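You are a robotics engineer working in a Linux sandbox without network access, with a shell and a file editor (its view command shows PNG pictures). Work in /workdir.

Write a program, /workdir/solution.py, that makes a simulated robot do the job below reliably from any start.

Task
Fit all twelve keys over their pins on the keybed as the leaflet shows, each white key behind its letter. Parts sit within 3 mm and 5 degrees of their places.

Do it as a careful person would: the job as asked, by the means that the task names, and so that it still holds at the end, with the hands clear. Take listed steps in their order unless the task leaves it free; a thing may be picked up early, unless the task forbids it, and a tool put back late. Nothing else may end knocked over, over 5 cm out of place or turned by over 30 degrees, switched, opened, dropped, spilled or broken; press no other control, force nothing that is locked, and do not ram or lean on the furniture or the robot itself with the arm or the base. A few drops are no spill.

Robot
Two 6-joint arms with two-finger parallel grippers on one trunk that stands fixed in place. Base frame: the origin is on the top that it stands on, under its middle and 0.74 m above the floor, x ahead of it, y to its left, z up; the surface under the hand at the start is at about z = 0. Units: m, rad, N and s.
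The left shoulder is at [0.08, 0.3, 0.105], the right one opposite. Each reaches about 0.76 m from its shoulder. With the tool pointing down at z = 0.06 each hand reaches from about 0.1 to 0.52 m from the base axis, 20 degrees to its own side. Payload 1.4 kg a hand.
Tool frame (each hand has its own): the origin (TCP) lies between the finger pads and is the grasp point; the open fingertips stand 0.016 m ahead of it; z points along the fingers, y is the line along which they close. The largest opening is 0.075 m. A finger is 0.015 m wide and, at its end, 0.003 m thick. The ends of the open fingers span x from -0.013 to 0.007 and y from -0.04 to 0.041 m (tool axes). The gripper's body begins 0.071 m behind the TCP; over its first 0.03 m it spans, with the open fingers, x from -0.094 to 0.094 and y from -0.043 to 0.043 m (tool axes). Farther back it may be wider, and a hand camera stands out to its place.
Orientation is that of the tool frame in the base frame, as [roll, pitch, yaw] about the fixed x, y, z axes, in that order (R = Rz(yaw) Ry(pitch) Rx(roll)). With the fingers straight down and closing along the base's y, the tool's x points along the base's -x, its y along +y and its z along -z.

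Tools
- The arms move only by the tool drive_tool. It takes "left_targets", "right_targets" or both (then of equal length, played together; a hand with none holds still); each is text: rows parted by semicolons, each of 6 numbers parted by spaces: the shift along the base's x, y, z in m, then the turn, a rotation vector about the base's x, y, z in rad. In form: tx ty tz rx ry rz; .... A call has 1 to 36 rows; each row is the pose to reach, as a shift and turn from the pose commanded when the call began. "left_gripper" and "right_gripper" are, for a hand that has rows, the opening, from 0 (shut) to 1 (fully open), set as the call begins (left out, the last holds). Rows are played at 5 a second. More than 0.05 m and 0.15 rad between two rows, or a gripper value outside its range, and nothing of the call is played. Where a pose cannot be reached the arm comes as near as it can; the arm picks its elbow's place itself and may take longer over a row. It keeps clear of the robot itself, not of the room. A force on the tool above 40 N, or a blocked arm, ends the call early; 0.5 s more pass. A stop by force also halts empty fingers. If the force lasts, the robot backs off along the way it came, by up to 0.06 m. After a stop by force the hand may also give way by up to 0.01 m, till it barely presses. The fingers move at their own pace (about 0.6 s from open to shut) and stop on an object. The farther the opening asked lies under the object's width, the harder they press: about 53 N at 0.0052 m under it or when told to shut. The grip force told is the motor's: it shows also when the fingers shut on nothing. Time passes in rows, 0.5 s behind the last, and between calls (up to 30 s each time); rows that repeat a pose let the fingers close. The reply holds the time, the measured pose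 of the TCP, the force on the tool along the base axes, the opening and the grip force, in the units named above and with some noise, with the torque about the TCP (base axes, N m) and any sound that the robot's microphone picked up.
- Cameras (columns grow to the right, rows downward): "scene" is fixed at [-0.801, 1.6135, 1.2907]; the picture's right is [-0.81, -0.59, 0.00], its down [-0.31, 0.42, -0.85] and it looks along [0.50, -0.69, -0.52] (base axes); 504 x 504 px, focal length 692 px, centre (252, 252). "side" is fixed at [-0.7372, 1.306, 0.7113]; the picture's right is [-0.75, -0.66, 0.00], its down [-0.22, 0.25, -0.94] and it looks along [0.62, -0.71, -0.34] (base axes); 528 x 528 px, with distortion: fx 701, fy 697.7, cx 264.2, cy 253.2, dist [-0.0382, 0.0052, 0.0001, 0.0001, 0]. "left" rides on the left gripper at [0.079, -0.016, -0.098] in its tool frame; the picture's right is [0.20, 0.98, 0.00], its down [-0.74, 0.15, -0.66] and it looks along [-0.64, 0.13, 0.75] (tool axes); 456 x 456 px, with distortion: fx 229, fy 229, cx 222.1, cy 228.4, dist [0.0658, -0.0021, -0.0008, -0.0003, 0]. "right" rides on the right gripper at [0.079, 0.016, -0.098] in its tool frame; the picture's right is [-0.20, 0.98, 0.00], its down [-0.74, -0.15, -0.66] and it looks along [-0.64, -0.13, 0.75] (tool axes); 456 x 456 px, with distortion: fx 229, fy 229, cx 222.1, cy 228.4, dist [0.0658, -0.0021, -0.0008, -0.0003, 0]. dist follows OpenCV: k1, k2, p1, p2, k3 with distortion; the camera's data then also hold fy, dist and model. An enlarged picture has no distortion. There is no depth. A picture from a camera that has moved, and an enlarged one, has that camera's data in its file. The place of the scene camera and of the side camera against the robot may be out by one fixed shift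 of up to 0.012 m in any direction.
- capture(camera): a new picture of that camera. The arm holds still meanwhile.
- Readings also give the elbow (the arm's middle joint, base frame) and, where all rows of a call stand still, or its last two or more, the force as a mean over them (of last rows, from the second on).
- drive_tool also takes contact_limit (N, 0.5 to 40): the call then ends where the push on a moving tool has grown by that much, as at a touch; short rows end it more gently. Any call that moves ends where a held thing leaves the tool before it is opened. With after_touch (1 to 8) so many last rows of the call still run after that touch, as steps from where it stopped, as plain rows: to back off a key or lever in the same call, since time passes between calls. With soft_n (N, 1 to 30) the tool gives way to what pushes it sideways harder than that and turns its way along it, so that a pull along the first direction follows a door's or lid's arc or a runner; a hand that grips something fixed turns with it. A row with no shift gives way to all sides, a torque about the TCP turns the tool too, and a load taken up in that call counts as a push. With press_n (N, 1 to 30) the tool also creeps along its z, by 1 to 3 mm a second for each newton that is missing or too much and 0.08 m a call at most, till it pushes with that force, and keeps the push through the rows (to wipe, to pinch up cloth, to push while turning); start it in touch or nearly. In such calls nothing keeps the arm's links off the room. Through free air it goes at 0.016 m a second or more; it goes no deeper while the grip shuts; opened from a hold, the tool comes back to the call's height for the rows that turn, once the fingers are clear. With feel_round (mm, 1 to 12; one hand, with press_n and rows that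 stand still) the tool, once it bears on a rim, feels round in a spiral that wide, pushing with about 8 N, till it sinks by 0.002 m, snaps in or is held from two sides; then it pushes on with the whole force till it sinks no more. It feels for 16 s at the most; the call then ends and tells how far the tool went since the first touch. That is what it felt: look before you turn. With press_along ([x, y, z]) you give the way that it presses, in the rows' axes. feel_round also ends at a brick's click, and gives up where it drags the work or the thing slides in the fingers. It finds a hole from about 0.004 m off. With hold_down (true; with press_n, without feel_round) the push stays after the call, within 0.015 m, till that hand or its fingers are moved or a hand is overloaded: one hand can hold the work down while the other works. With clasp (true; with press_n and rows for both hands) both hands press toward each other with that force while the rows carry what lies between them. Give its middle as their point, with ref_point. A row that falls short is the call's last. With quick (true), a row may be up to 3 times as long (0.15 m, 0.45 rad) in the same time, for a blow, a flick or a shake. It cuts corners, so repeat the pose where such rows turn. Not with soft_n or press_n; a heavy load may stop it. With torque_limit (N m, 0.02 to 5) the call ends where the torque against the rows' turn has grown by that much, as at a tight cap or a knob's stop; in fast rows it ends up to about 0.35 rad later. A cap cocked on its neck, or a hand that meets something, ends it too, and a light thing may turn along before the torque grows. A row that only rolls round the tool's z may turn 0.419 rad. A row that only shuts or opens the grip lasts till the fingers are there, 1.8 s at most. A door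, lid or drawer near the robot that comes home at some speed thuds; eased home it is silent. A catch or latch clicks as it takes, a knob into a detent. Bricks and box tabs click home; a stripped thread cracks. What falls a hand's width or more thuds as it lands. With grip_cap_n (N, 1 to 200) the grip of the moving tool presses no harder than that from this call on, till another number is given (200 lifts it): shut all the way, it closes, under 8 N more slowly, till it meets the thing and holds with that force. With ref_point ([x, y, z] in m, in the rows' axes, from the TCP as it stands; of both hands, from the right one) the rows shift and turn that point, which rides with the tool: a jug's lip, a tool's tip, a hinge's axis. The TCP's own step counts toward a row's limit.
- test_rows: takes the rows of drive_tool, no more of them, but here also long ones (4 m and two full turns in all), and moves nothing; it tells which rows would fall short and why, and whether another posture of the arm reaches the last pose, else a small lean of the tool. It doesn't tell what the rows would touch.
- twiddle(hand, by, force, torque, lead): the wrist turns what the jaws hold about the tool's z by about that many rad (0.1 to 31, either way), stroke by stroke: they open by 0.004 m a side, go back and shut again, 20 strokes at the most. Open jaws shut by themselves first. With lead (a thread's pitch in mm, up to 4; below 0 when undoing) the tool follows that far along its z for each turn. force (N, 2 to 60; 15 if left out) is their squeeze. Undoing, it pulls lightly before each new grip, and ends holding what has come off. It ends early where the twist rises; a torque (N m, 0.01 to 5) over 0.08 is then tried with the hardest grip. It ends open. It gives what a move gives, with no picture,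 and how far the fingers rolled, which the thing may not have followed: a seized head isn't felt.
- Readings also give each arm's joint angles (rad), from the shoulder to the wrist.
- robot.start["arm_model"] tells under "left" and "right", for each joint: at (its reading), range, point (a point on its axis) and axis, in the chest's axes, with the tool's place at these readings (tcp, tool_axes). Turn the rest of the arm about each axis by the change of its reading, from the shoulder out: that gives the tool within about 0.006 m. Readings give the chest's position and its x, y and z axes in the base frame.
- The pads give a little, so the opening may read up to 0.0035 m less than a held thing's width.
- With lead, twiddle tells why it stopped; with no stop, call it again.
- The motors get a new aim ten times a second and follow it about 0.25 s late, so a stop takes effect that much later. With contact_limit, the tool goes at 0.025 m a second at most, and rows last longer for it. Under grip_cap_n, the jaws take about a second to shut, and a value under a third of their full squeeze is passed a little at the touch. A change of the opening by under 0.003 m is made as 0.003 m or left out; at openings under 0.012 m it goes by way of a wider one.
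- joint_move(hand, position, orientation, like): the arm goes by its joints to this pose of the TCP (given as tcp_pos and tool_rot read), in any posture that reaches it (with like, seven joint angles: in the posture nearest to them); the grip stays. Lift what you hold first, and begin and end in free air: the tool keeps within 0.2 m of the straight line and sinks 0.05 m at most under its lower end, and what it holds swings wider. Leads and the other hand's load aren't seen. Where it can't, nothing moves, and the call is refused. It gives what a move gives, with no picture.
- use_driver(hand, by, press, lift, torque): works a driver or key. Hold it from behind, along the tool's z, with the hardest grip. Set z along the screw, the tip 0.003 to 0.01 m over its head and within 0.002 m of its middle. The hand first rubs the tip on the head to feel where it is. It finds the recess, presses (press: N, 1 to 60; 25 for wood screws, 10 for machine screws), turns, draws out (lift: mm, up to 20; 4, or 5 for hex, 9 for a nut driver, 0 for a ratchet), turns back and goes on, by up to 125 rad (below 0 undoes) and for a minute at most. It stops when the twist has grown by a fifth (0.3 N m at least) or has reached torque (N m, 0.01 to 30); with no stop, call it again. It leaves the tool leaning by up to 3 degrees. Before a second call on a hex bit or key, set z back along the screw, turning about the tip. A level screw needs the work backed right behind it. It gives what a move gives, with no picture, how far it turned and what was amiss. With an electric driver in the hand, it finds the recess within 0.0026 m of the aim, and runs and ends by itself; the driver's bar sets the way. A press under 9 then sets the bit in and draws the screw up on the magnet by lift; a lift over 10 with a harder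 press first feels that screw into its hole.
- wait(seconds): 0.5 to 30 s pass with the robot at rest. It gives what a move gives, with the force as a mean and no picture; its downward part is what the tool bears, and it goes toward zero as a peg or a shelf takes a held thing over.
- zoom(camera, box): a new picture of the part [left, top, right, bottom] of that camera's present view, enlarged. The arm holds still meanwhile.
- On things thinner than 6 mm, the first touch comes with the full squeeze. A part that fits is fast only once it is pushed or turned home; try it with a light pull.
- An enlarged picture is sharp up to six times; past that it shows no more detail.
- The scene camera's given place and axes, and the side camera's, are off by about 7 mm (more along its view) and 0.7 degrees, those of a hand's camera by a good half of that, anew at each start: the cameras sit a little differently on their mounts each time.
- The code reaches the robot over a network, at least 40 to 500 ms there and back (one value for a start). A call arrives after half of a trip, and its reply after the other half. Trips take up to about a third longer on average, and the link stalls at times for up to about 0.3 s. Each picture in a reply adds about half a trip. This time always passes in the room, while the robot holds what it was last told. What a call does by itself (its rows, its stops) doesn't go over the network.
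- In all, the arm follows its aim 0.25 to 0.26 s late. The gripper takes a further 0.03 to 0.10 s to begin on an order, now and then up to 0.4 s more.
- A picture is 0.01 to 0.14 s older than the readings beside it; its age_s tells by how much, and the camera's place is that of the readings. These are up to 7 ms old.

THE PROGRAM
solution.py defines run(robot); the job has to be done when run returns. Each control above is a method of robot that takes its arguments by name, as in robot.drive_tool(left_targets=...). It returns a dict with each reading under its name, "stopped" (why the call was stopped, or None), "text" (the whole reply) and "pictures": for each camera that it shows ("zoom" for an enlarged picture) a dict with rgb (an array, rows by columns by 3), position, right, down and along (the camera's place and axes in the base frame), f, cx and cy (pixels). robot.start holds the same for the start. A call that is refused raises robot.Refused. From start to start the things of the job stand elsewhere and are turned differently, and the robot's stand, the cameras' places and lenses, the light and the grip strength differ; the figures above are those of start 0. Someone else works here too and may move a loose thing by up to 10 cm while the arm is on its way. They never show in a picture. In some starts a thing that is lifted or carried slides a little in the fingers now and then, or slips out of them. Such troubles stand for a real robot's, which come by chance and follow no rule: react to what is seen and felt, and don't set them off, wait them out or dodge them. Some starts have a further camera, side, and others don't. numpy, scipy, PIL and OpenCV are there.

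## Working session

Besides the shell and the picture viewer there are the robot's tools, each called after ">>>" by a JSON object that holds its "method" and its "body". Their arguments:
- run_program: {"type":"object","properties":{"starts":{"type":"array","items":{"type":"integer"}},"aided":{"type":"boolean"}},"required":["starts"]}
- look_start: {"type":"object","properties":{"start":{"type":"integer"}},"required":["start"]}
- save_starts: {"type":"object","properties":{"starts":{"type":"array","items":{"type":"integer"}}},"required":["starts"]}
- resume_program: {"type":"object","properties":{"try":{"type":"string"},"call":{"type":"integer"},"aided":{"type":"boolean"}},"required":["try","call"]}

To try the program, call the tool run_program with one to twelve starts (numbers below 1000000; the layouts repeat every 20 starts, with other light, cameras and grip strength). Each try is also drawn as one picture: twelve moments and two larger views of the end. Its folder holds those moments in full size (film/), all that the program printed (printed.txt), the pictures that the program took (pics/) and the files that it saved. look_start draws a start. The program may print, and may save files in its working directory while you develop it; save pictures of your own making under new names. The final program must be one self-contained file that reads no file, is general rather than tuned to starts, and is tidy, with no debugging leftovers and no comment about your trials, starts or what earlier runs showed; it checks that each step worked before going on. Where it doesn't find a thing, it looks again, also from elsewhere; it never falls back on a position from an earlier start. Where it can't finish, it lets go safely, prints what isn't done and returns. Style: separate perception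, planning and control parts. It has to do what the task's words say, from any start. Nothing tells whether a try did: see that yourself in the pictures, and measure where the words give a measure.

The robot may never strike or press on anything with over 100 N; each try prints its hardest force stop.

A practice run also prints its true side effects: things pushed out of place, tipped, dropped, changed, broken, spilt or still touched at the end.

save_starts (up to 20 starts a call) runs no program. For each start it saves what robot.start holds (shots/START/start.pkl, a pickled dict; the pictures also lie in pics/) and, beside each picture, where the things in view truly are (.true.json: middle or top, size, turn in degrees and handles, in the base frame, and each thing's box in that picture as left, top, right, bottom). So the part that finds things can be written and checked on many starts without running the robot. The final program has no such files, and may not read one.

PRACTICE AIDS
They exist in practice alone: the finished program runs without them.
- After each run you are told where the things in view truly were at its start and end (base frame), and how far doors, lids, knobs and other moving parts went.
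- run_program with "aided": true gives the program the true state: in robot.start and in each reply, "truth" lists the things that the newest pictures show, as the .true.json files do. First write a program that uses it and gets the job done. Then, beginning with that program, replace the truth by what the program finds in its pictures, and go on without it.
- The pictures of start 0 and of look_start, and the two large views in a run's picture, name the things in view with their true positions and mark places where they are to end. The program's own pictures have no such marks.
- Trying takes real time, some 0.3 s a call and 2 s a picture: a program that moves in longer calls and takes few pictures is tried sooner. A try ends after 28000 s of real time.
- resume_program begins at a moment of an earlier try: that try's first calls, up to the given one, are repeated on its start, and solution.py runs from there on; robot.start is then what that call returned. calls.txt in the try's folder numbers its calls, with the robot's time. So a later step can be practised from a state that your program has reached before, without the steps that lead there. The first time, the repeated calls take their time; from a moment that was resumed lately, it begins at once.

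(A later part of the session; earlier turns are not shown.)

View /workdir/pics/ov_scene.png

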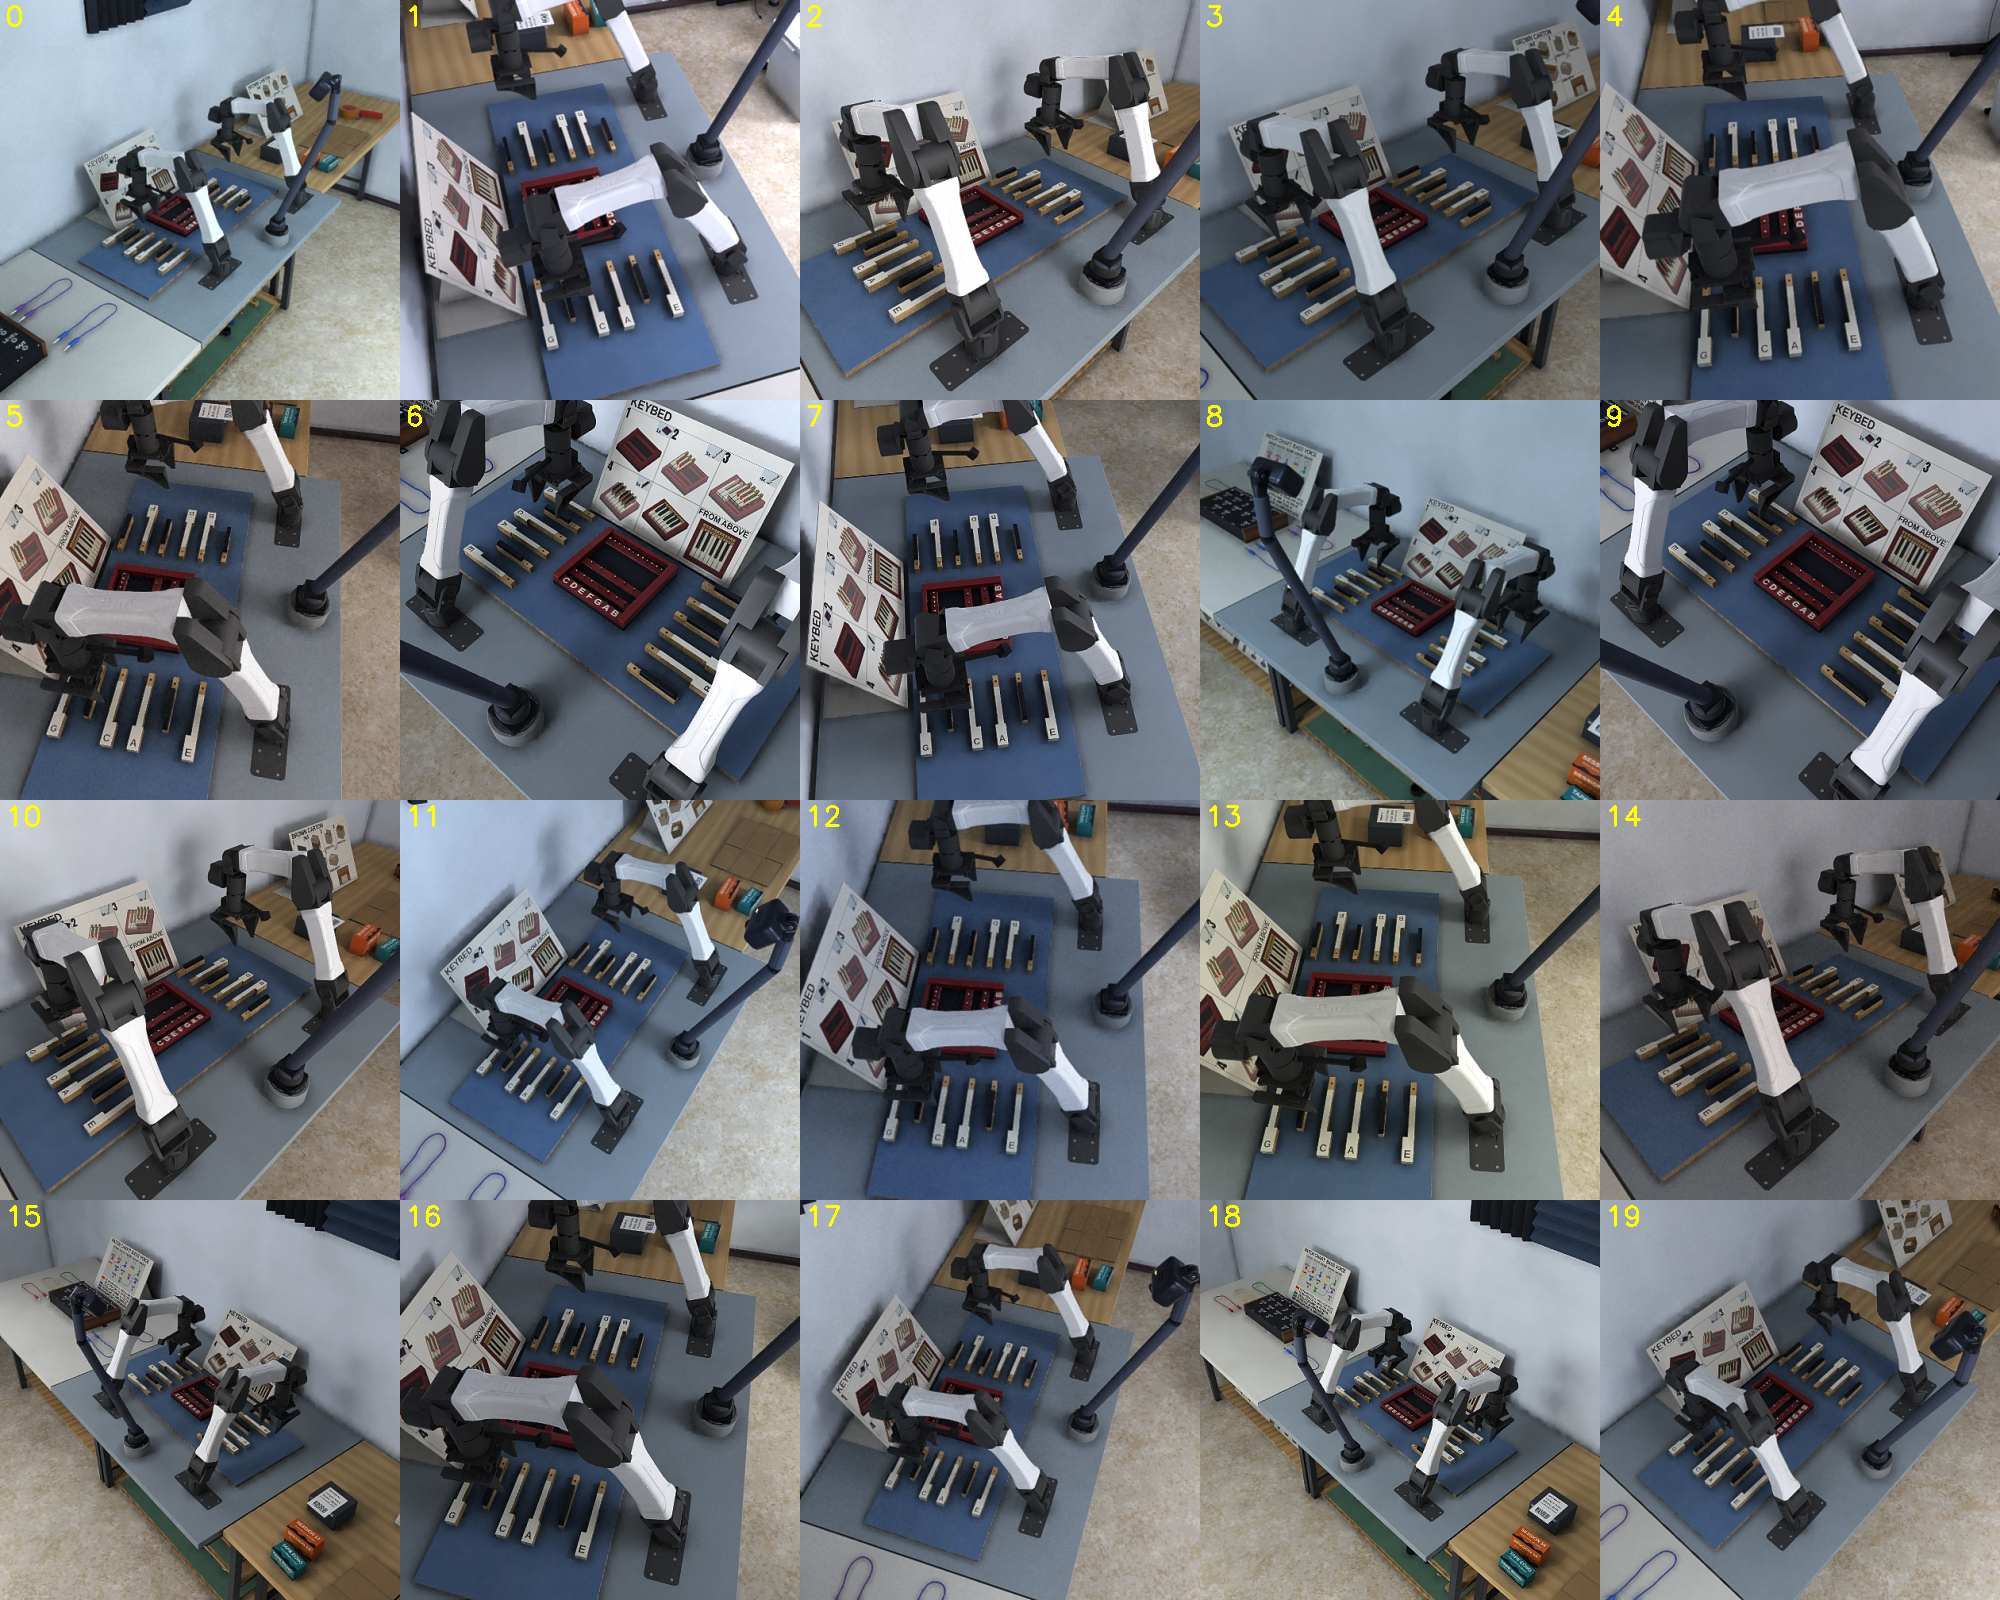

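View /workdir/pics/ov_left.png

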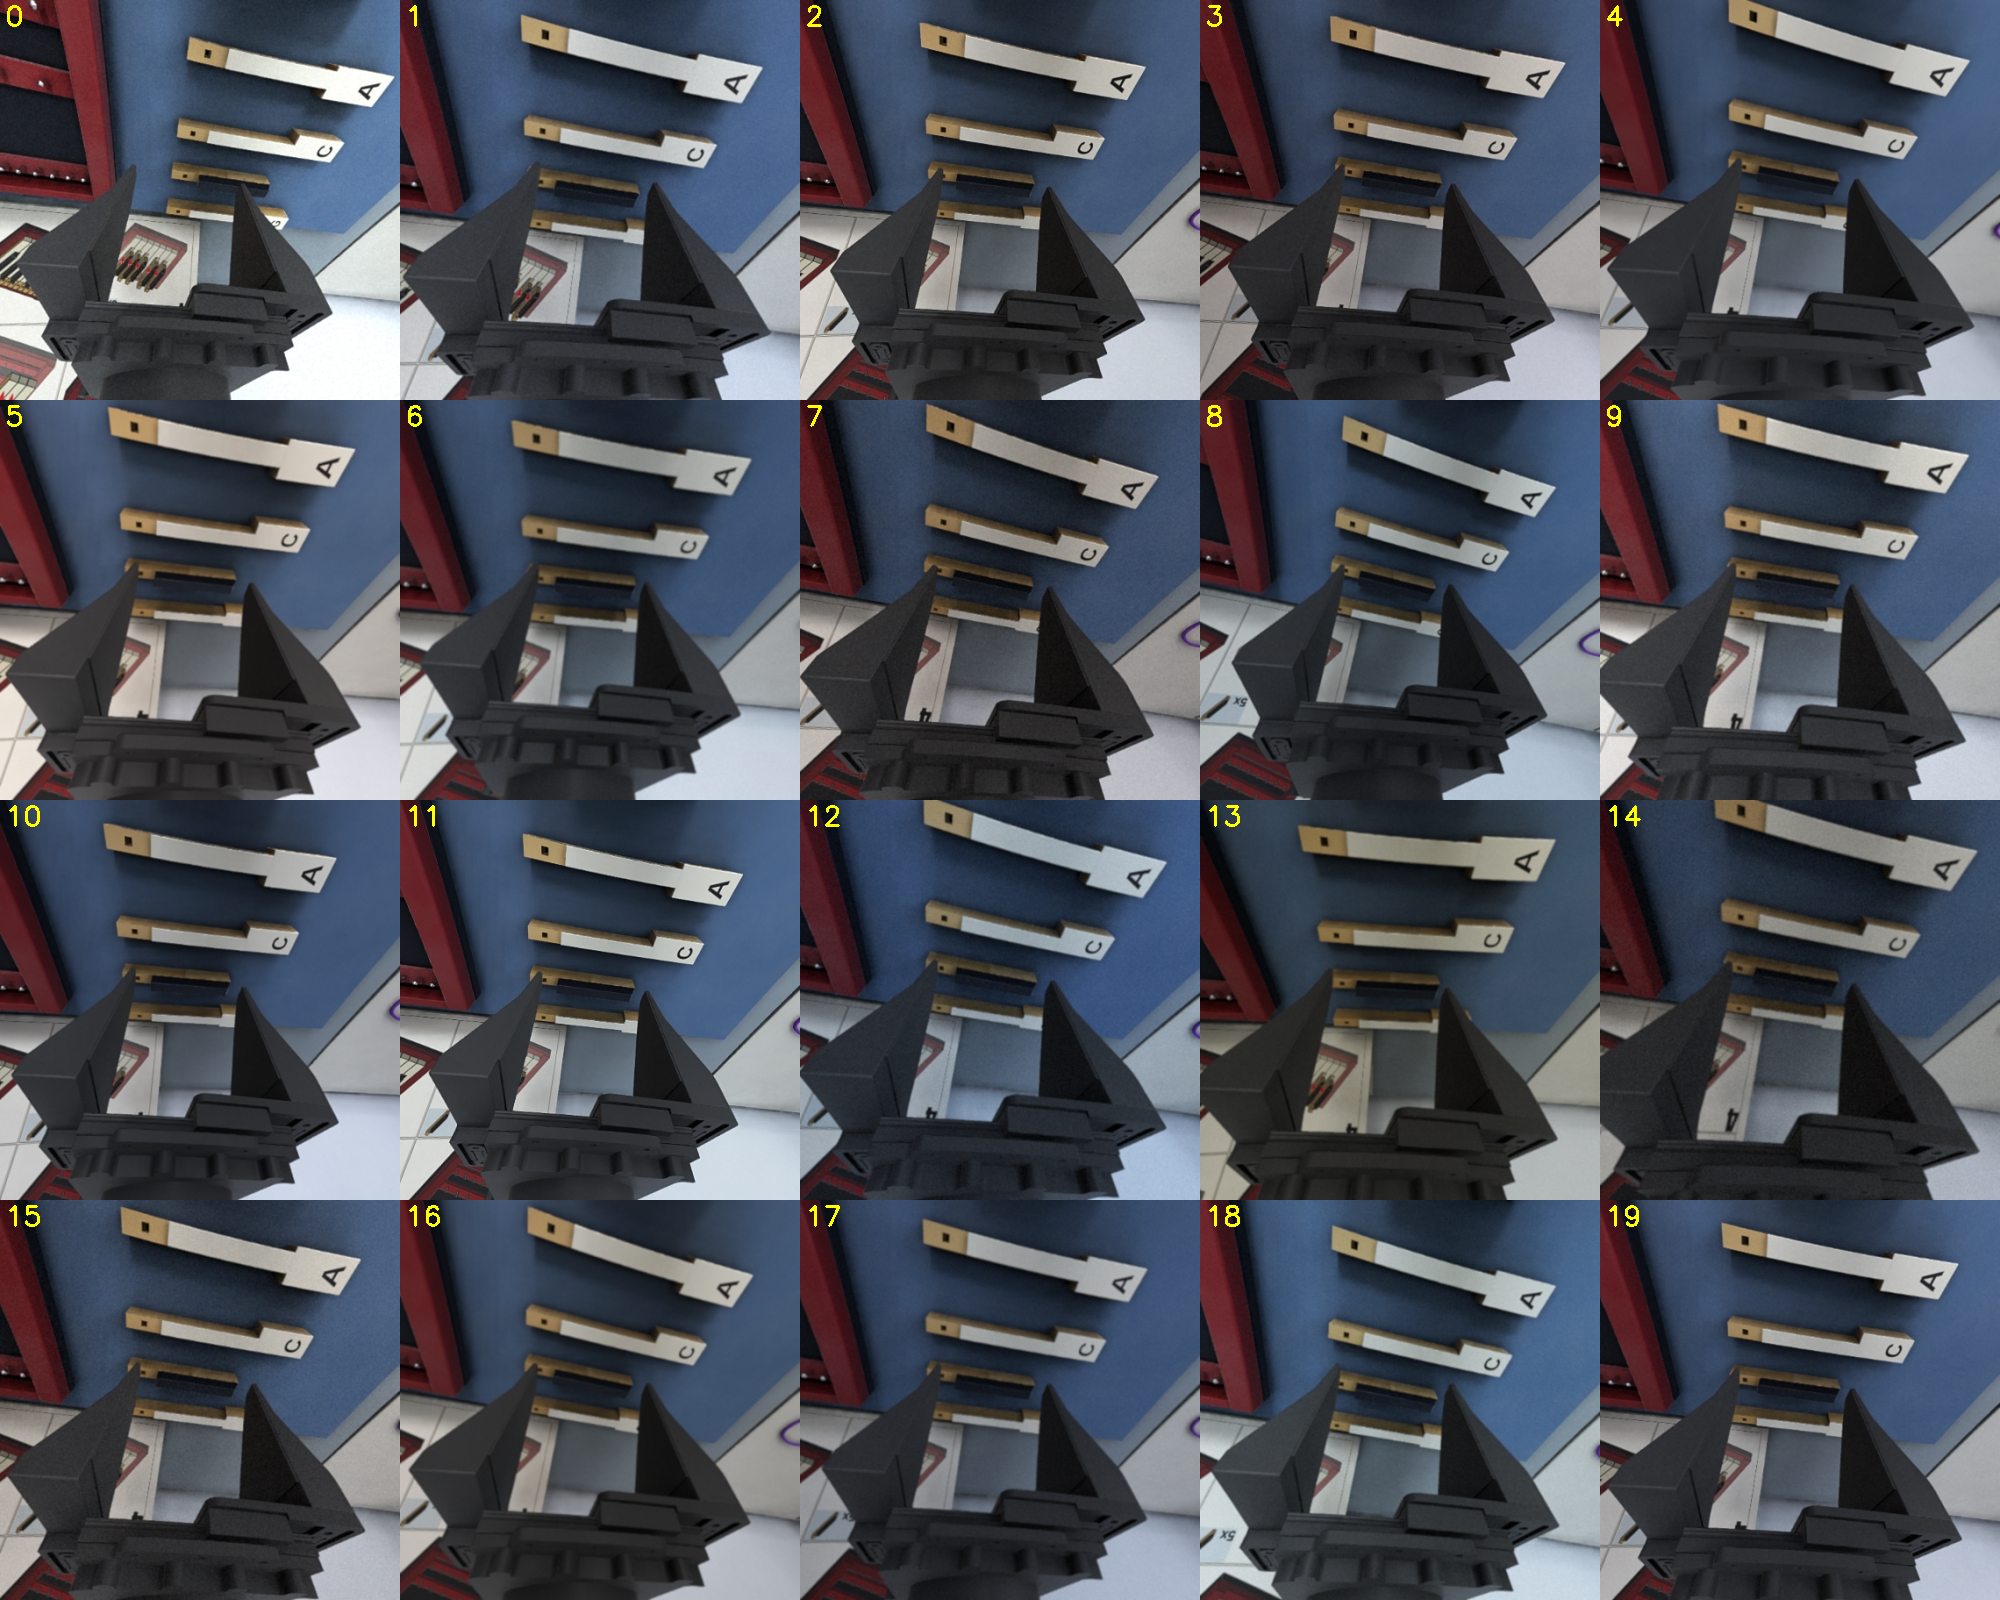

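```bash
cd /workdir; cat > solution.py <<'EOF'
import numpy as np, pickle
def run(robot):
    out=[]
    for box in ([240,0,500,260],[240,0,370,130],[330,20,460,150],[240,70,370,200],[340,110,470,240],[180,140,360,320],[70,90,250,270]):
        r=robot.zoom(camera='scene',box=box)
        p=r['pictures']['zoom']
        print({k:(v if k!='rgb' else v.shape) for k,v in p.items()}); print(r['text'])
    r=robot.capture(camera='left'); print(r['text'], list(r['pictures']))
    r=robot.zoom(camera='left',box=[130,0,300,170]); print(r['text'])
    p=r['pictures']['zoom']
    print({k:(v if k!='rgb' else v.shape) for k,v in p.items()})
    r=robot.zoom(camera='left',box=[140,20,216,96]); 
    p=r['pictures']['zoom']
    print({k:(v if k!='rgb' else v.shape) for k,v in p.items()})
    r=robot.zoom(camera='left',box=[100,20,450,150]); 
    p=r['pictures']['zoom']
    print({k:(v if k!='rgb' else v.shape) for k,v in p.items()})
    r=robot.zoom(camera='left',box=[0,0,456,456]); 
    p=r['pictures']['zoom']
    print({k:(v if k!='rgb' else v.shape) for k,v in p.items()})
    r=robot.drive_tool(left_targets='0 0 0.03 0 0 0; 0 0 0.06 0 0 0')
    print(r['text'], list(r['pictures']), list(r))
    print(r.get('truth'))
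EOF
python3 -c "
import pickle,numpy as np
from scipy.spatial.transform import Rotation as R
np.set_printoptions(precision=4,suppress=True,linewidth=200)
for s in range(20):
    st=pickle.load(open(f'shots/{s}/start.pkl','rb'))
    for h in ('left','right'):
        p=st['pictures'][h]; Rt=R.from_euler('xyz',st[h+'_tool_rot']).as_matrix()
        print(s,h,Rt.T@(p['position']-st[h+'_tcp_pos']),Rt.T@p['along'],Rt.T@p['right'],p['f'],p['cx'],p['cy'],p['dist'])
"
```

```text
0 left [ 0.0789 -0.0156 -0.0985] [-0.6438  0.1324  0.7537] [0.2022 0.9793 0.0007] 229.0 222.1 228.4 [ 0.0658 -0.0021 -0.0008 -0.0003  0.    ]
0 right [ 0.0792  0.0164 -0.0974] [-0.6438 -0.1345  0.7533] [-0.2032  0.9792  0.001 ] 229.0 222.1 228.4 [ 0.0658 -0.0021 -0.0008 -0.0003  0.    ]
1 left [ 0.0794 -0.0164 -0.0986] [-0.6436  0.1342  0.7535] [0.2046 0.9788 0.0004] 229.0 222.1 228.4 [ 0.0658 -0.0021 -0.0008 -0.0003  0.    ]
1 right [ 0.0789  0.0161 -0.0976] [-0.6439 -0.1336  0.7534] [-0.2027  0.9793  0.0004] 229.0 222.1 228.4 [ 0.0658 -0.0021 -0.0008 -0.0003  0.    ]
2 left [ 0.0792 -0.016  -0.0984] [-0.6433  0.1348  0.7538] [ 0.2035  0.9791 -0.0014] 229.0 222.1 228.4 [ 0.0658 -0.0021 -0.0008 -0.0003  0.    ]
2 right [ 0.0791  0.0162 -0.0978] [-0.6442 -0.1321  0.7535] [-0.2012  0.9795 -0.0004] 229.0 222.1 228.4 [ 0.0658 -0.0021 -0.0008 -0.0003  0.    ]
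3 left [ 0.0782 -0.0163 -0.0984] [-0.6426  0.1347  0.7543] [ 0.204   0.979  -0.0011] 229.0 222.1 228.4 [ 0.0658 -0.0021 -0.0008 -0.0003  0.    ]
3 right [ 0.0784  0.0169 -0.0974] [-0.6428 -0.1326  0.7545] [-0.2023  0.9794 -0.0002] 229.0 222.1 228.4 [ 0.0658 -0.0021 -0.0008 -0.0003  0.    ]
4 left [ 0.0792 -0.0163 -0.0982] [-0.6418  0.1319  0.7555] [0.2019 0.9794 0.0007] 229.0 222.1 228.4 [ 0.0658 -0.0021 -0.0008 -0.0003  0.    ]
4 right [ 0.0786  0.016  -0.0975] [-0.6418 -0.1347  0.755 ] [-0.2041  0.979   0.0011] 229.0 222.1 228.4 [ 0.0658 -0.0021 -0.0008 -0.0003  0.    ]
5 left [ 0.079  -0.0168 -0.0984] [-0.6434  0.1331  0.7539] [0.2029 0.9792 0.0004] 229.0 222.1 228.4 [ 0.0658 -0.0021 -0.0008 -0.0003  0.    ]
5 right [ 0.0784  0.0159 -0.0972] [-0.6431 -0.1336  0.754 ] [-0.2035  0.9791 -0.0001] 229.0 222.1 228.4 [ 0.0658 -0.0021 -0.0008 -0.0003  0.    ]
6 left [ 0.078  -0.0156 -0.0987] [-0.6427  0.1322  0.7546] [0.2016 0.9794 0.    ] 229.0 222.1 228.4 [ 0.0658 -0.0021 -0.0008 -0.0003  0.    ]
6 right [ 0.0783  0.0167 -0.0976] [-0.6426 -0.1348  0.7543] [-0.2047  0.9788  0.0007] 229.0 222.1 228.4 [ 0.0658 -0.0021 -0.0008 -0.0003  0.    ]
7 left [ 0.0787 -0.0172 -0.0984] [-0.6427  0.1354  0.7541] [ 0.204   0.979  -0.0019] 229.0 222.1 228.4 [ 0.0658 -0.0021 -0.0008 -0.0003  0.    ]
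7 right [ 0.0783  0.0161 -0.0974] [-0.6422 -0.1318  0.7551] [-0.2016  0.9795 -0.0004] 229.0 222.1 228.4 [ 0.0658 -0.0021 -0.0008 -0.0003  0.    ]
8 left [ 0.0784 -0.0159 -0.0985] [-0.6428  0.133   0.7544] [0.2035 0.979  0.0007] 229.0 222.1 228.4 [ 0.0658 -0.0021 -0.0008 -0.0003  0.    ]
8 right [ 0.0789  0.0164 -0.0977] [-0.6426 -0.133   0.7545] [-0.2018  0.9794  0.0009] 229.0 222.1 228.4 [ 0.0658 -0.0021 -0.0008 -0.0003  0.    ]
9 left [ 0.079  -0.0155 -0.0986] [-0.6433  0.1322  0.7541] [0.2018 0.9794 0.0005] 229.0 222.1 228.4 [ 0.0658 -0.0021 -0.0008 -0.0003  0.    ]
9 right [ 0.0792  0.0163 -0.0977] [-0.6437 -0.1339  0.7535] [-0.2031  0.9792  0.0004] 229.0 222.1 228.4 [ 0.0658 -0.0021 -0.0008 -0.0003  0.    ]
10 left [ 0.0784 -0.017  -0.0989] [-0.6437  0.134   0.7535] [0.2051 0.9787 0.0012] 229.0 222.1 228.4 [ 0.0658 -0.0021 -0.0008 -0.0003  0.    ]
10 right [ 0.0779  0.0162 -0.0975] [-0.6434 -0.1328  0.754 ] [-0.2011  0.9796  0.0009] 229.0 222.1 228.4 [ 0.0658 -0.0021 -0.0008 -0.0003  0.    ]
11 left [ 0.0785 -0.0167 -0.0982] [-0.6433  0.1332  0.7538] [ 0.2022  0.9793 -0.0005] 229.0 222.1 228.4 [ 0.0658 -0.0021 -0.0008 -0.0003  0.    ]
11 right [ 0.0778  0.016  -0.0977] [-0.6422 -0.1335  0.7548] [-0.2021  0.9794  0.0013] 229.0 222.1 228.4 [ 0.0658 -0.0021 -0.0008 -0.0003  0.    ]
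12 left [ 0.0785 -0.0159 -0.0986] [-0.6431  0.1348  0.7538] [ 0.2024  0.9793 -0.0024] 229.0 222.1 228.4 [ 0.0658 -0.0021 -0.0008 -0.0003  0.    ]
12 right [ 0.0785  0.017  -0.0977] [-0.6425 -0.1341  0.7545] [-0.2043  0.9789  0.    ] 229.0 222.1 228.4 [ 0.0658 -0.0021 -0.0008 -0.0003  0.    ]
13 left [ 0.0786 -0.0171 -0.0981] [-0.6426  0.1343  0.7542] [ 0.2037  0.979  -0.0007] 229.0 222.1 228.4 [ 0.0658 -0.0021 -0.0008 -0.0003  0.    ]
13 right [ 0.0782  0.016  -0.0978] [-0.6421 -0.1322  0.7551] [-0.2023  0.9793 -0.0006] 229.0 222.1 228.4 [ 0.0658 -0.0021 -0.0008 -0.0003  0.    ]
14 left [ 0.0786 -0.0159 -0.0983] [-0.6429  0.1335  0.7542] [ 0.2028  0.9792 -0.0005] 229.0 222.1 228.4 [ 0.0658 -0.0021 -0.0008 -0.0003  0.    ]
14 right [ 0.0795  0.0169 -0.0971] [-0.643 -0.134  0.754] [-0.2042  0.979  -0.0002] 229.0 222.1 228.4 [ 0.0658 -0.0021 -0.0008 -0.0003  0.    ]
15 left [ 0.0791 -0.0159 -0.0983] [-0.6434  0.135   0.7536] [ 0.2032  0.9791 -0.0021] 229.0 222.1 228.4 [ 0.0658 -0.0021 -0.0008 -0.0003  0.    ]
15 right [ 0.0791  0.0163 -0.0977] [-0.6437 -0.1313  0.7539] [-0.2022  0.9793 -0.0021] 229.0 222.1 228.4 [ 0.0658 -0.0021 -0.0008 -0.0003  0.    ]
16 left [ 0.0793 -0.0163 -0.0984] [-0.6429  0.1317  0.7545] [0.2023 0.9793 0.0014] 229.0 222.1 228.4 [ 0.0658 -0.0021 -0.0008 -0.0003  0.    ]
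16 right [ 0.0787  0.0156 -0.0975] [-0.643  -0.1342  0.754 ] [-0.2038  0.979   0.0005] 229.0 222.1 228.4 [ 0.0658 -0.0021 -0.0008 -0.0003  0.    ]
17 left [ 0.0793 -0.0163 -0.0985] [-0.6426  0.1323  0.7548] [0.2028 0.9791 0.0011] 229.0 222.1 228.4 [ 0.0658 -0.0021 -0.0008 -0.0003  0.    ]
17 right [ 0.0787  0.0157 -0.0974] [-0.6429 -0.1331  0.7543] [-0.202   0.9794  0.0006] 229.0 222.1 228.4 [ 0.0658 -0.0021 -0.0008 -0.0003  0.    ]
18 left [ 0.0787 -0.0169 -0.0985] [-0.6427  0.1323  0.7546] [ 0.201   0.9796 -0.0006] 229.0 222.1 228.4 [ 0.0658 -0.0021 -0.0008 -0.0003  0.    ]
18 right [ 0.0783  0.0161 -0.0976] [-0.6424 -0.134   0.7546] [-0.205   0.9788 -0.0007] 229.0 222.1 228.4 [ 0.0658 -0.0021 -0.0008 -0.0003  0.    ]
19 left [ 0.0792 -0.0161 -0.0986] [-0.6448  0.1331  0.7526] [0.2028 0.9791 0.0005] 229.0 222.1 228.4 [ 0.0658 -0.0021 -0.0008 -0.0003  0.    ]
19 right [ 0.079   0.0158 -0.0977] [-0.6442 -0.1326  0.7533] [-0.2026  0.9793 -0.001 ] 229.0 222.1 228.4 [ 0.0658 -0.0021 -0.0008 -0.0003  0.    ]
```

>>> {"method": "run_program", "body": {"starts": [6], "aided": true}}

```text
start 6: the program ran to its end; ended at 2 s after 13 calls; force stops 0; side effects: none; picture: runs/002_start6/film.png
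truly, at the start (base frame, m): white piano key middle [0.385, 0.318, 0.022], turned -180.0 degrees; white piano key middle [0.33, -0.178, 0.022], turned 0.0 degrees; white piano key middle [0.22, 0.318, 0.022], turned -180.0 degrees; white piano key middle [0.44, -0.178, 0.022], turned 0.0 degrees; white piano key middle [0.495, 0.318, 0.022], turned -180.0 degrees; white piano key middle [0.33, 0.318, 0.022], turned -180.0 degrees; white piano key middle [0.275, -0.178, 0.022], turned 0.0 degrees; black piano key middle [0.275, 0.293, 0.028], turned -180.0 degrees; black piano key middle [0.44, 0.293, 0.028], turned -180.0 degrees; black piano key middle [0.22, -0.153, 0.028], turned 0.0 degrees; black piano key middle [0.385, -0.153, 0.028], turned 0.0 degrees; black piano key middle [0.495, -0.153, 0.028], turned 0.0 degrees; keybed frame middle [0.382, 0.07, 0.03], turned -90.0 degrees; keybed kit board middle [0.345, 0.07, 0.006], turned -90.0 degrees; keybed leaflet middle [0.63, 0.07, 0.133], turned -90.0 degrees; address label middle [0.32, -0.66, 0.075], turned -90.0 degrees
truly, at the end (base frame, m): white piano key middle [0.385, 0.318, 0.022], turned -180.0 degrees; white piano key middle [0.33, -0.178, 0.022], turned 0.0 degrees; white piano key middle [0.22, 0.318, 0.022], turned -180.0 degrees; white piano key middle [0.44, -0.178, 0.022], turned 0.0 degrees; white piano key middle [0.495, 0.318, 0.022], turned -180.0 degrees; white piano key middle [0.33, 0.318, 0.022], turned -180.0 degrees; white piano key middle [0.275, -0.178, 0.022], turned 0.0 degrees; black piano key middle [0.275, 0.293, 0.028], turned -180.0 degrees; black piano key middle [0.44, 0.293, 0.028], turned -180.0 degrees; black piano key middle [0.22, -0.153, 0.028], turned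 0.0 degrees; black piano key middle [0.385, -0.153, 0.028], turned 0.0 degrees; black piano key middle [0.495, -0.153, 0.028], turned 0.0 degrees; keybed frame middle [0.382, 0.07, 0.03], turned -90.0 degrees; keybed kit board middle [0.345, 0.07, 0.006], turned -90.0 degrees; keybed leaflet middle [0.63, 0.07, 0.133], turned -90.0 degrees; address label middle [0.32, -0.66, 0.075], turned -90.0 degrees
g', 'right_grasp_force', 'right_joint angles', 'right_elbow', "left joints allow a turn about the tool's z of", 'chest position', 'chest axes', 'truth', 'pictures']
[{'name': 'white piano key', 'centre': [0.385, 0.318, 0.022], 'size': [0.022, 0.165, 0.02], 'yaw': -180.0, 'tilt': 0, 'foot_top_z': [0.012, 0.032]}, {'name': 'white piano key', 'centre': [0.33, -0.178, 0.022], 'size': [0.022, 0.165, 0.02], 'yaw': 0.0, 'tilt': 0, 'foot_top_z': [0.012, 0.032]}, {'name': 'white piano key', 'centre': [0.22, 0.318, 0.022], 'size': [0.022, 0.165, 0.02], 'yaw': -180.0, 'tilt': 0, 'foot_top_z': [0.012, 0.032]}, {'name': 'white piano key', 'centre': [0.44, -0.178, 0.022], 'size': [0.022, 0.165, 0.02], 'yaw': 0.0, 'tilt': 0, 'foot_top_z': [0.012, 0.032]}, {'name': 'white piano key', 'centre': [0.495, 0.318, 0.022], 'size': [0.022, 0.165, 0.02], 'yaw': -180.0, 'tilt': 0, 'foot_top_z': [0.012, 0.032]}, {'name': 'white piano key', 'centre': [0.33, 0.318, 0.022], 'size': [0.022, 0.165, 0.02], 'yaw': -180.0, 'tilt': 0, 'foot_top_z': [0.012, 0.032]}, {'name': 'white piano key', 'centre': [0.275, -0.178, 0.022], 'size': [0.022, 0.165, 0.02], 'yaw': 0.0, 'tilt': 0, 'foot_top_z': [0.012, 0.032]}, {'name': 'black piano key', 'centre': [0.275, 0.293, 0.028], 'size': [0.011, 0.116, 0.032], 'yaw': -180.0, 'tilt': 0, 'foot_top_z': [0.012, 0.044]}, {'name': 'black piano key', 'centre': [0.44, 0.293,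 0.028], 'size': [0.011, 0.116, 0.032], 'yaw': -180.0, 'tilt': 0, 'foot_top_z': [0.012, 0.044]}, {'name': 'black piano key', 'centre': [0.22, -0.153, 0.028], 'size': [0.011, 0.116, 0.032], 'yaw': 0.0, 'tilt': 0, 'foot_top_z': [0.012, 0.044]}, {'name': 'black piano key', 'centre': [0.385, -0.153, 0.028], 'size': [0.011, 0.116, 0.032], 'yaw': 0.0, 'tilt': 0, 'foot_top_z': [0.012, 0.044]}, {'name': 'black piano key', 'centre': [0.495, -0.153, 0.028], 'size': [0.011, 0.116, 0.032], 'yaw': 0.0, 'tilt': 0, 'foot_top_z': [0.012, 0.044]}, {'name': 'keybed frame', 'centre': [0.382, 0.07, 0.03], 'size': [0.208, 0.202, 0.036], 'yaw': -90.0, 'tilt': 0, 'foot_top_z': [0.012, 0.048]}, {'name': 'keybed kit board', 'centre': [0.345, 0.07, 0.006], 'size': [0.9, 0.35, 0.012], 'yaw': -90.0, 'tilt': 0, 'foot_top_z': [0.0, 0.012]}, {'name': 'keybed leaflet', 'centre': [0.63, 0.07, 0.133], 'size': [0.42, 0.193, 0.265], 'yaw': -90.0, 'tilt': 0, 'foot_top_z': [0.0, 0.265]}, {'name': 'address label', 'centre': [0.32, -0.66, 0.075], 'size': [0.076, 0.114, 0.0], 'yaw': -90.0, 'tilt': 0, 'foot_top_z': [0.075, 0.076]}]
```

```bash
cd /workdir; ls runs/002_start6 runs/002_start6/*/; cut -c1-700 runs/002_start6/printed.txt | head -90; cat runs/002_start6/calls.txt
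```

```text
runs/002_start6:
calls.txt
film
film.png
pics
printed.txt
solution.py

runs/002_start6/film/:
00_0s.png
01_0s.png
02_0s.png
03_0s.png
04_0s.png
05_0s.png
06_2s.png
07_2s.png
08_2s.png
09_2s.png
10_2s.png
11_2s.png

runs/002_start6/pics/:
000_left.json
000_left.png
000_right.json
000_right.png
000_scene.json
000_scene.png
000_side.json
000_side.png
001_zoom.json
001_zoom.png
002_zoom.json
002_zoom.png
003_zoom.json
003_zoom.png
004_zoom.json
004_zoom.png
005_zoom.json
005_zoom.png
006_zoom.json
006_zoom.png
007_zoom.json
007_zoom.png
008_left.json
008_left.png
009_zoom.json
009_zoom.png
010_zoom.json
010_zoom.png
011_zoom.json
011_zoom.png
012_zoom.json
012_zoom.png
{'position': array([-0.1646, -0.3483,  0.8823]), 'right': array([ 0.6548, -0.7558,  0.    ]), 'down': array([-0.6035, -0.5228, -0.602 ]), 'along': array([ 0.455 ,  0.3942, -0.7985]), 'f': 1128.4, 'cx': 23.3, 'cy': 488.5, 'age_s': 0.076, 'rgb': (504, 504, 3)}
1.94 times; it has an f, cx and cy of its own
{'position': array([-0.1646, -0.3483,  0.8823]), 'right': array([ 0.6548, -0.7558,  0.    ]), 'down': array([-0.6035, -0.5228, -0.602 ]), 'along': array([ 0.455 ,  0.3942, -0.7985]), 'f': 2256.8, 'cx': 46.5, 'cy': 977.0, 'age_s': 0.063, 'rgb': (504, 504, 3)}
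3.88 times; it has an f, cx and cy of its own
{'position': array([-0.1646, -0.3483,  0.8823]), 'right': array([ 0.6548, -0.7558,  0.    ]), 'down': array([-0.6035, -0.5228, -0.602 ]), 'along': array([ 0.455 ,  0.3942, -0.7985]), 'f': 2256.8, 'cx': -302.4, 'cy': 899.4, 'age_s': 0.097, 'rgb': (504, 504, 3)}
3.88 times; it has an f, cx and cy of its own
{'position': array([-0.1646, -0.3483,  0.8823]), 'right': array([ 0.6548, -0.7558,  0.    ]), 'down': array([-0.6035, -0.5228, -0.602 ]), 'along': array([ 0.455 ,  0.3942, -0.7985]), 'f': 2256.8, 'cx': 46.5, 'cy': 705.6, 'age_s': 0.074, 'rgb': (504, 504, 3)}
3.88 times; it has an f, cx and cy of its own
{'position': array([-0.1646, -0.3483,  0.8823]), 'right': array([ 0.6548, -0.7558,  0.    ]), 'down': array([-0.6035, -0.5228, -0.602 ]), 'along': array([ 0.455 ,  0.3942, -0.7985]), 'f': 2256.8, 'cx': -341.2, 'cy': 550.5, 'age_s': 0.061, 'rgb': (504, 504, 3)}
3.88 times; it has an f, cx and cy of its own
{'position': array([-0.1646, -0.3483,  0.8823]), 'right': array([ 0.6548, -0.7558,  0.    ]), 'down': array([-0.6035, -0.5228, -0.602 ]), 'along': array([ 0.455 ,  0.3942, -0.7985]), 'f': 1629.9, 'cx': 201.6, 'cy': 313.6, 'age_s': 0.095, 'rgb': (504, 504, 3)}
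2.80 times; it has an f, cx and cy of its own
{'position': array([-0.1646, -0.3483,  0.8823]), 'right': array([ 0.6548, -0.7558,  0.    ]), 'down': array([-0.6035, -0.5228, -0.602 ]), 'along': array([ 0.455 ,  0.3942, -0.7985]), 'f': 1629.9, 'cx': 509.6, 'cy': 453.6, 'age_s': 0.082, 'rgb': (504, 504, 3)}
2.80 times; it has an f, cx and cy of its own
taken ['left']
2.72 times; it has an f, cx and cy of its own
{'position': array([0.3212, 0.2812, 0.2025]), 'right': array([-0.2047,  0.9788,  0.0011]), 'down': array([0.7535, 0.157 , 0.6385]), 'along': array([ 0.6248,  0.1315, -0.7697]), 'f': 622.5, 'cx': 246.4, 'cy': 599.2, 'age_s': 0.027, 'rgb': (456, 456, 3)}
{'position': array([0.3212, 0.2812, 0.2025]), 'right': array([-0.2047,  0.9788,  0.0011]), 'down': array([0.7535, 0.157 , 0.6385]), 'along': array([ 0.6248,  0.1315, -0.7697]), 'f': 1412.6, 'cx': 491.5, 'cy': 1236.5, 'age_s': 0.025, 'rgb': (456, 456, 3)}
{'position': array([0.3212, 0.2812, 0.2025]), 'right': array([-0.2047,  0.9788,  0.0011]), 'down': array([0.7535, 0.157 , 0.6385]), 'along': array([ 0.6248,  0.1315, -0.7697]), 'f': 313.0, 'cx': 162.6, 'cy': 302.9, 'age_s': 0.025, 'rgb': (456, 456, 3)}
{'position': array([0.3212, 0.2812, 0.2025]), 'right': array([-0.2047,  0.9788,  0.0011]), 'down': array([0.7535, 0.157 , 0.6385]), 'along': array([ 0.6248,  0.1315, -0.7697]), 'f': 242.0, 'cx': 222.4, 'cy': 227.8, 'age_s': 0.025, 'rgb': (456, 456, 3)}
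time_s: 2.4
left_tcp_pos: [0.3957, 0.2968, 0.1482]
left_tool_rot: [-3.138, -0.021, -3.138]
left_wrist_force: [-5.3, -1.0, -3.2]
left_ft_torque: [0.0, -0.03, 0.03]
left_opening: 0.0749
left_grasp_force: 0.0
left_joint angles: [0.007, 0.457, 0.0, 1.173, 1.532, 1.567, 0.009]
left_elbow: [0.1969, 0.2988, 0.3421]
left hand out of reach, approached as far as the arm can: row 2 (row 2: joint 4 at its end (1 is at the shoulder); short by 0.015 m and 0.0 rad)
right_tcp_pos: [0.3981, -0.2963, 0.1165]
right_tool_rot: [3.138, -0.035, 3.14]
right_wrist_force: [0.1, 0.6, 0.3]
right_ft_torque: [-0.02, -0.02, -0.01]
right_opening: 0.0749
right_grasp_force: 0.1
right_joint angles: [0.007, 0.466, 0.0, 1.288, 1.422, 1.567, 0.009]
right_elbow: [0.1988, -0.299, 0.341]
left joints allow a turn about the tool's z of: [2.094, -2.094]
chest position: [-0.0001, 0.0002, 0.1051]
chest axes: [[1.0, 0.0, 0.0], [0.0, 1.0, 0.0], [0.0, 0.0, 1.0]] [] ['stopped', 'text', 'time_s', 'left_tcp_pos', 'left_tool_rot', 'left_wrist_force', 'left_ft_torque', 'left_opening', 'left_grasp_force', 'left_joint angles', 'left_elbow', 'left hand out of reach, approached as far as the arm can', 'right_tcp_pos', 'right_tool_rot', 'right_wrist_force', 'right_ft_torque', 'right_opening', 'right_grasp_force', 'right_joint angles', 'right_elbow', "left joints allow a turn about the tool's z of", 'chest position', 'chest axes', 'truth', 'pictures']
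[{'name': 'white piano key', 'centre': [0.385, 0.318, 0.022], 'size': [0.022, 0.165, 0.02], 'yaw': -180.0, 'tilt': 0, 'foot_top_z': [0.012, 0.032]}, {'name': 'white piano key', 'centre': [0.33, -0.178, 0.022], 'size': [0.022, 0.165, 0.02], 'yaw': 0.0, 'tilt': 0, 'foot_top_z': [0.012, 0.032]}, {'name': 'white piano key', 'centre': [0.22, 0.318, 0.022], 'size': [0.022, 0.165, 0.02], 'yaw': -180.0, 'tilt': 0, 'foot_top_z': [0.012, 0.032]}, {'name': 'white piano key', 'centre': [0.44, -0.178, 0.022], 'size': [0.022, 0.165, 0.02], 'yaw': 0.0, 'tilt': 0, 'foot_top_z': [0.012, 0.032]}, {'name': 'white piano key', 'centre': [0.495, 0.318, 0.022], 'size': [0.022, 0.165, 0.02], 'yaw': -180.0, 'tilt': 
1 0.1 s zoom
2 0.2 s zoom
3 0.3 s zoom
4 0.4 s zoom
5 0.5 s zoom
6 0.6 s zoom
7 0.8 s zoom
8 0.9 s capture
9 1.0 s zoom
10 1.1 s zoom
11 1.2 s zoom
12 1.3 s zoom
13 2.4 s drive_tool
```

```bash
cd /workdir; cat > mont.py <<'EOF'
import sys,cv2,numpy as np
# mont.py out cols size files...
out,cols,size=sys.argv[1],int(sys.argv[2]),int(sys.argv[3])
ims=[]
for f in sys.argv[4:]:
    im=cv2.imread(f); s=size/max(im.shape[:2])
    im=cv2.resize(im,None,fx=s,fy=s,interpolation=cv2.INTER_CUBIC if s>1 else cv2.INTER_AREA)
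    c=np.zeros((size,size,3),np.uint8); c[:im.shape[0],:im.shape[1]]=im[:size,:size]
    cv2.putText(c,f.split('/')[-1][:-4],(4,16),0,0.5,(0,255,255),1); ims.append(c)
while len(ims)%cols: ims.append(np.zeros_like(ims[0]))
cv2.imwrite(out,np.vstack([np.hstack(ims[i:i+cols]) for i in range(0,len(ims),cols)]))
EOF
P=runs/002_start6/pics; python3 mont.py pics/m.png 3 560 $P/001_zoom.png $P/003_zoom.png $P/004_zoom.png $P/005_zoom.png $P/006_zoom.png $P/007_zoom.png  $P/009_zoom.png $P/010_zoom.png $P/012_zoom.png
```

```text
(no output)
```

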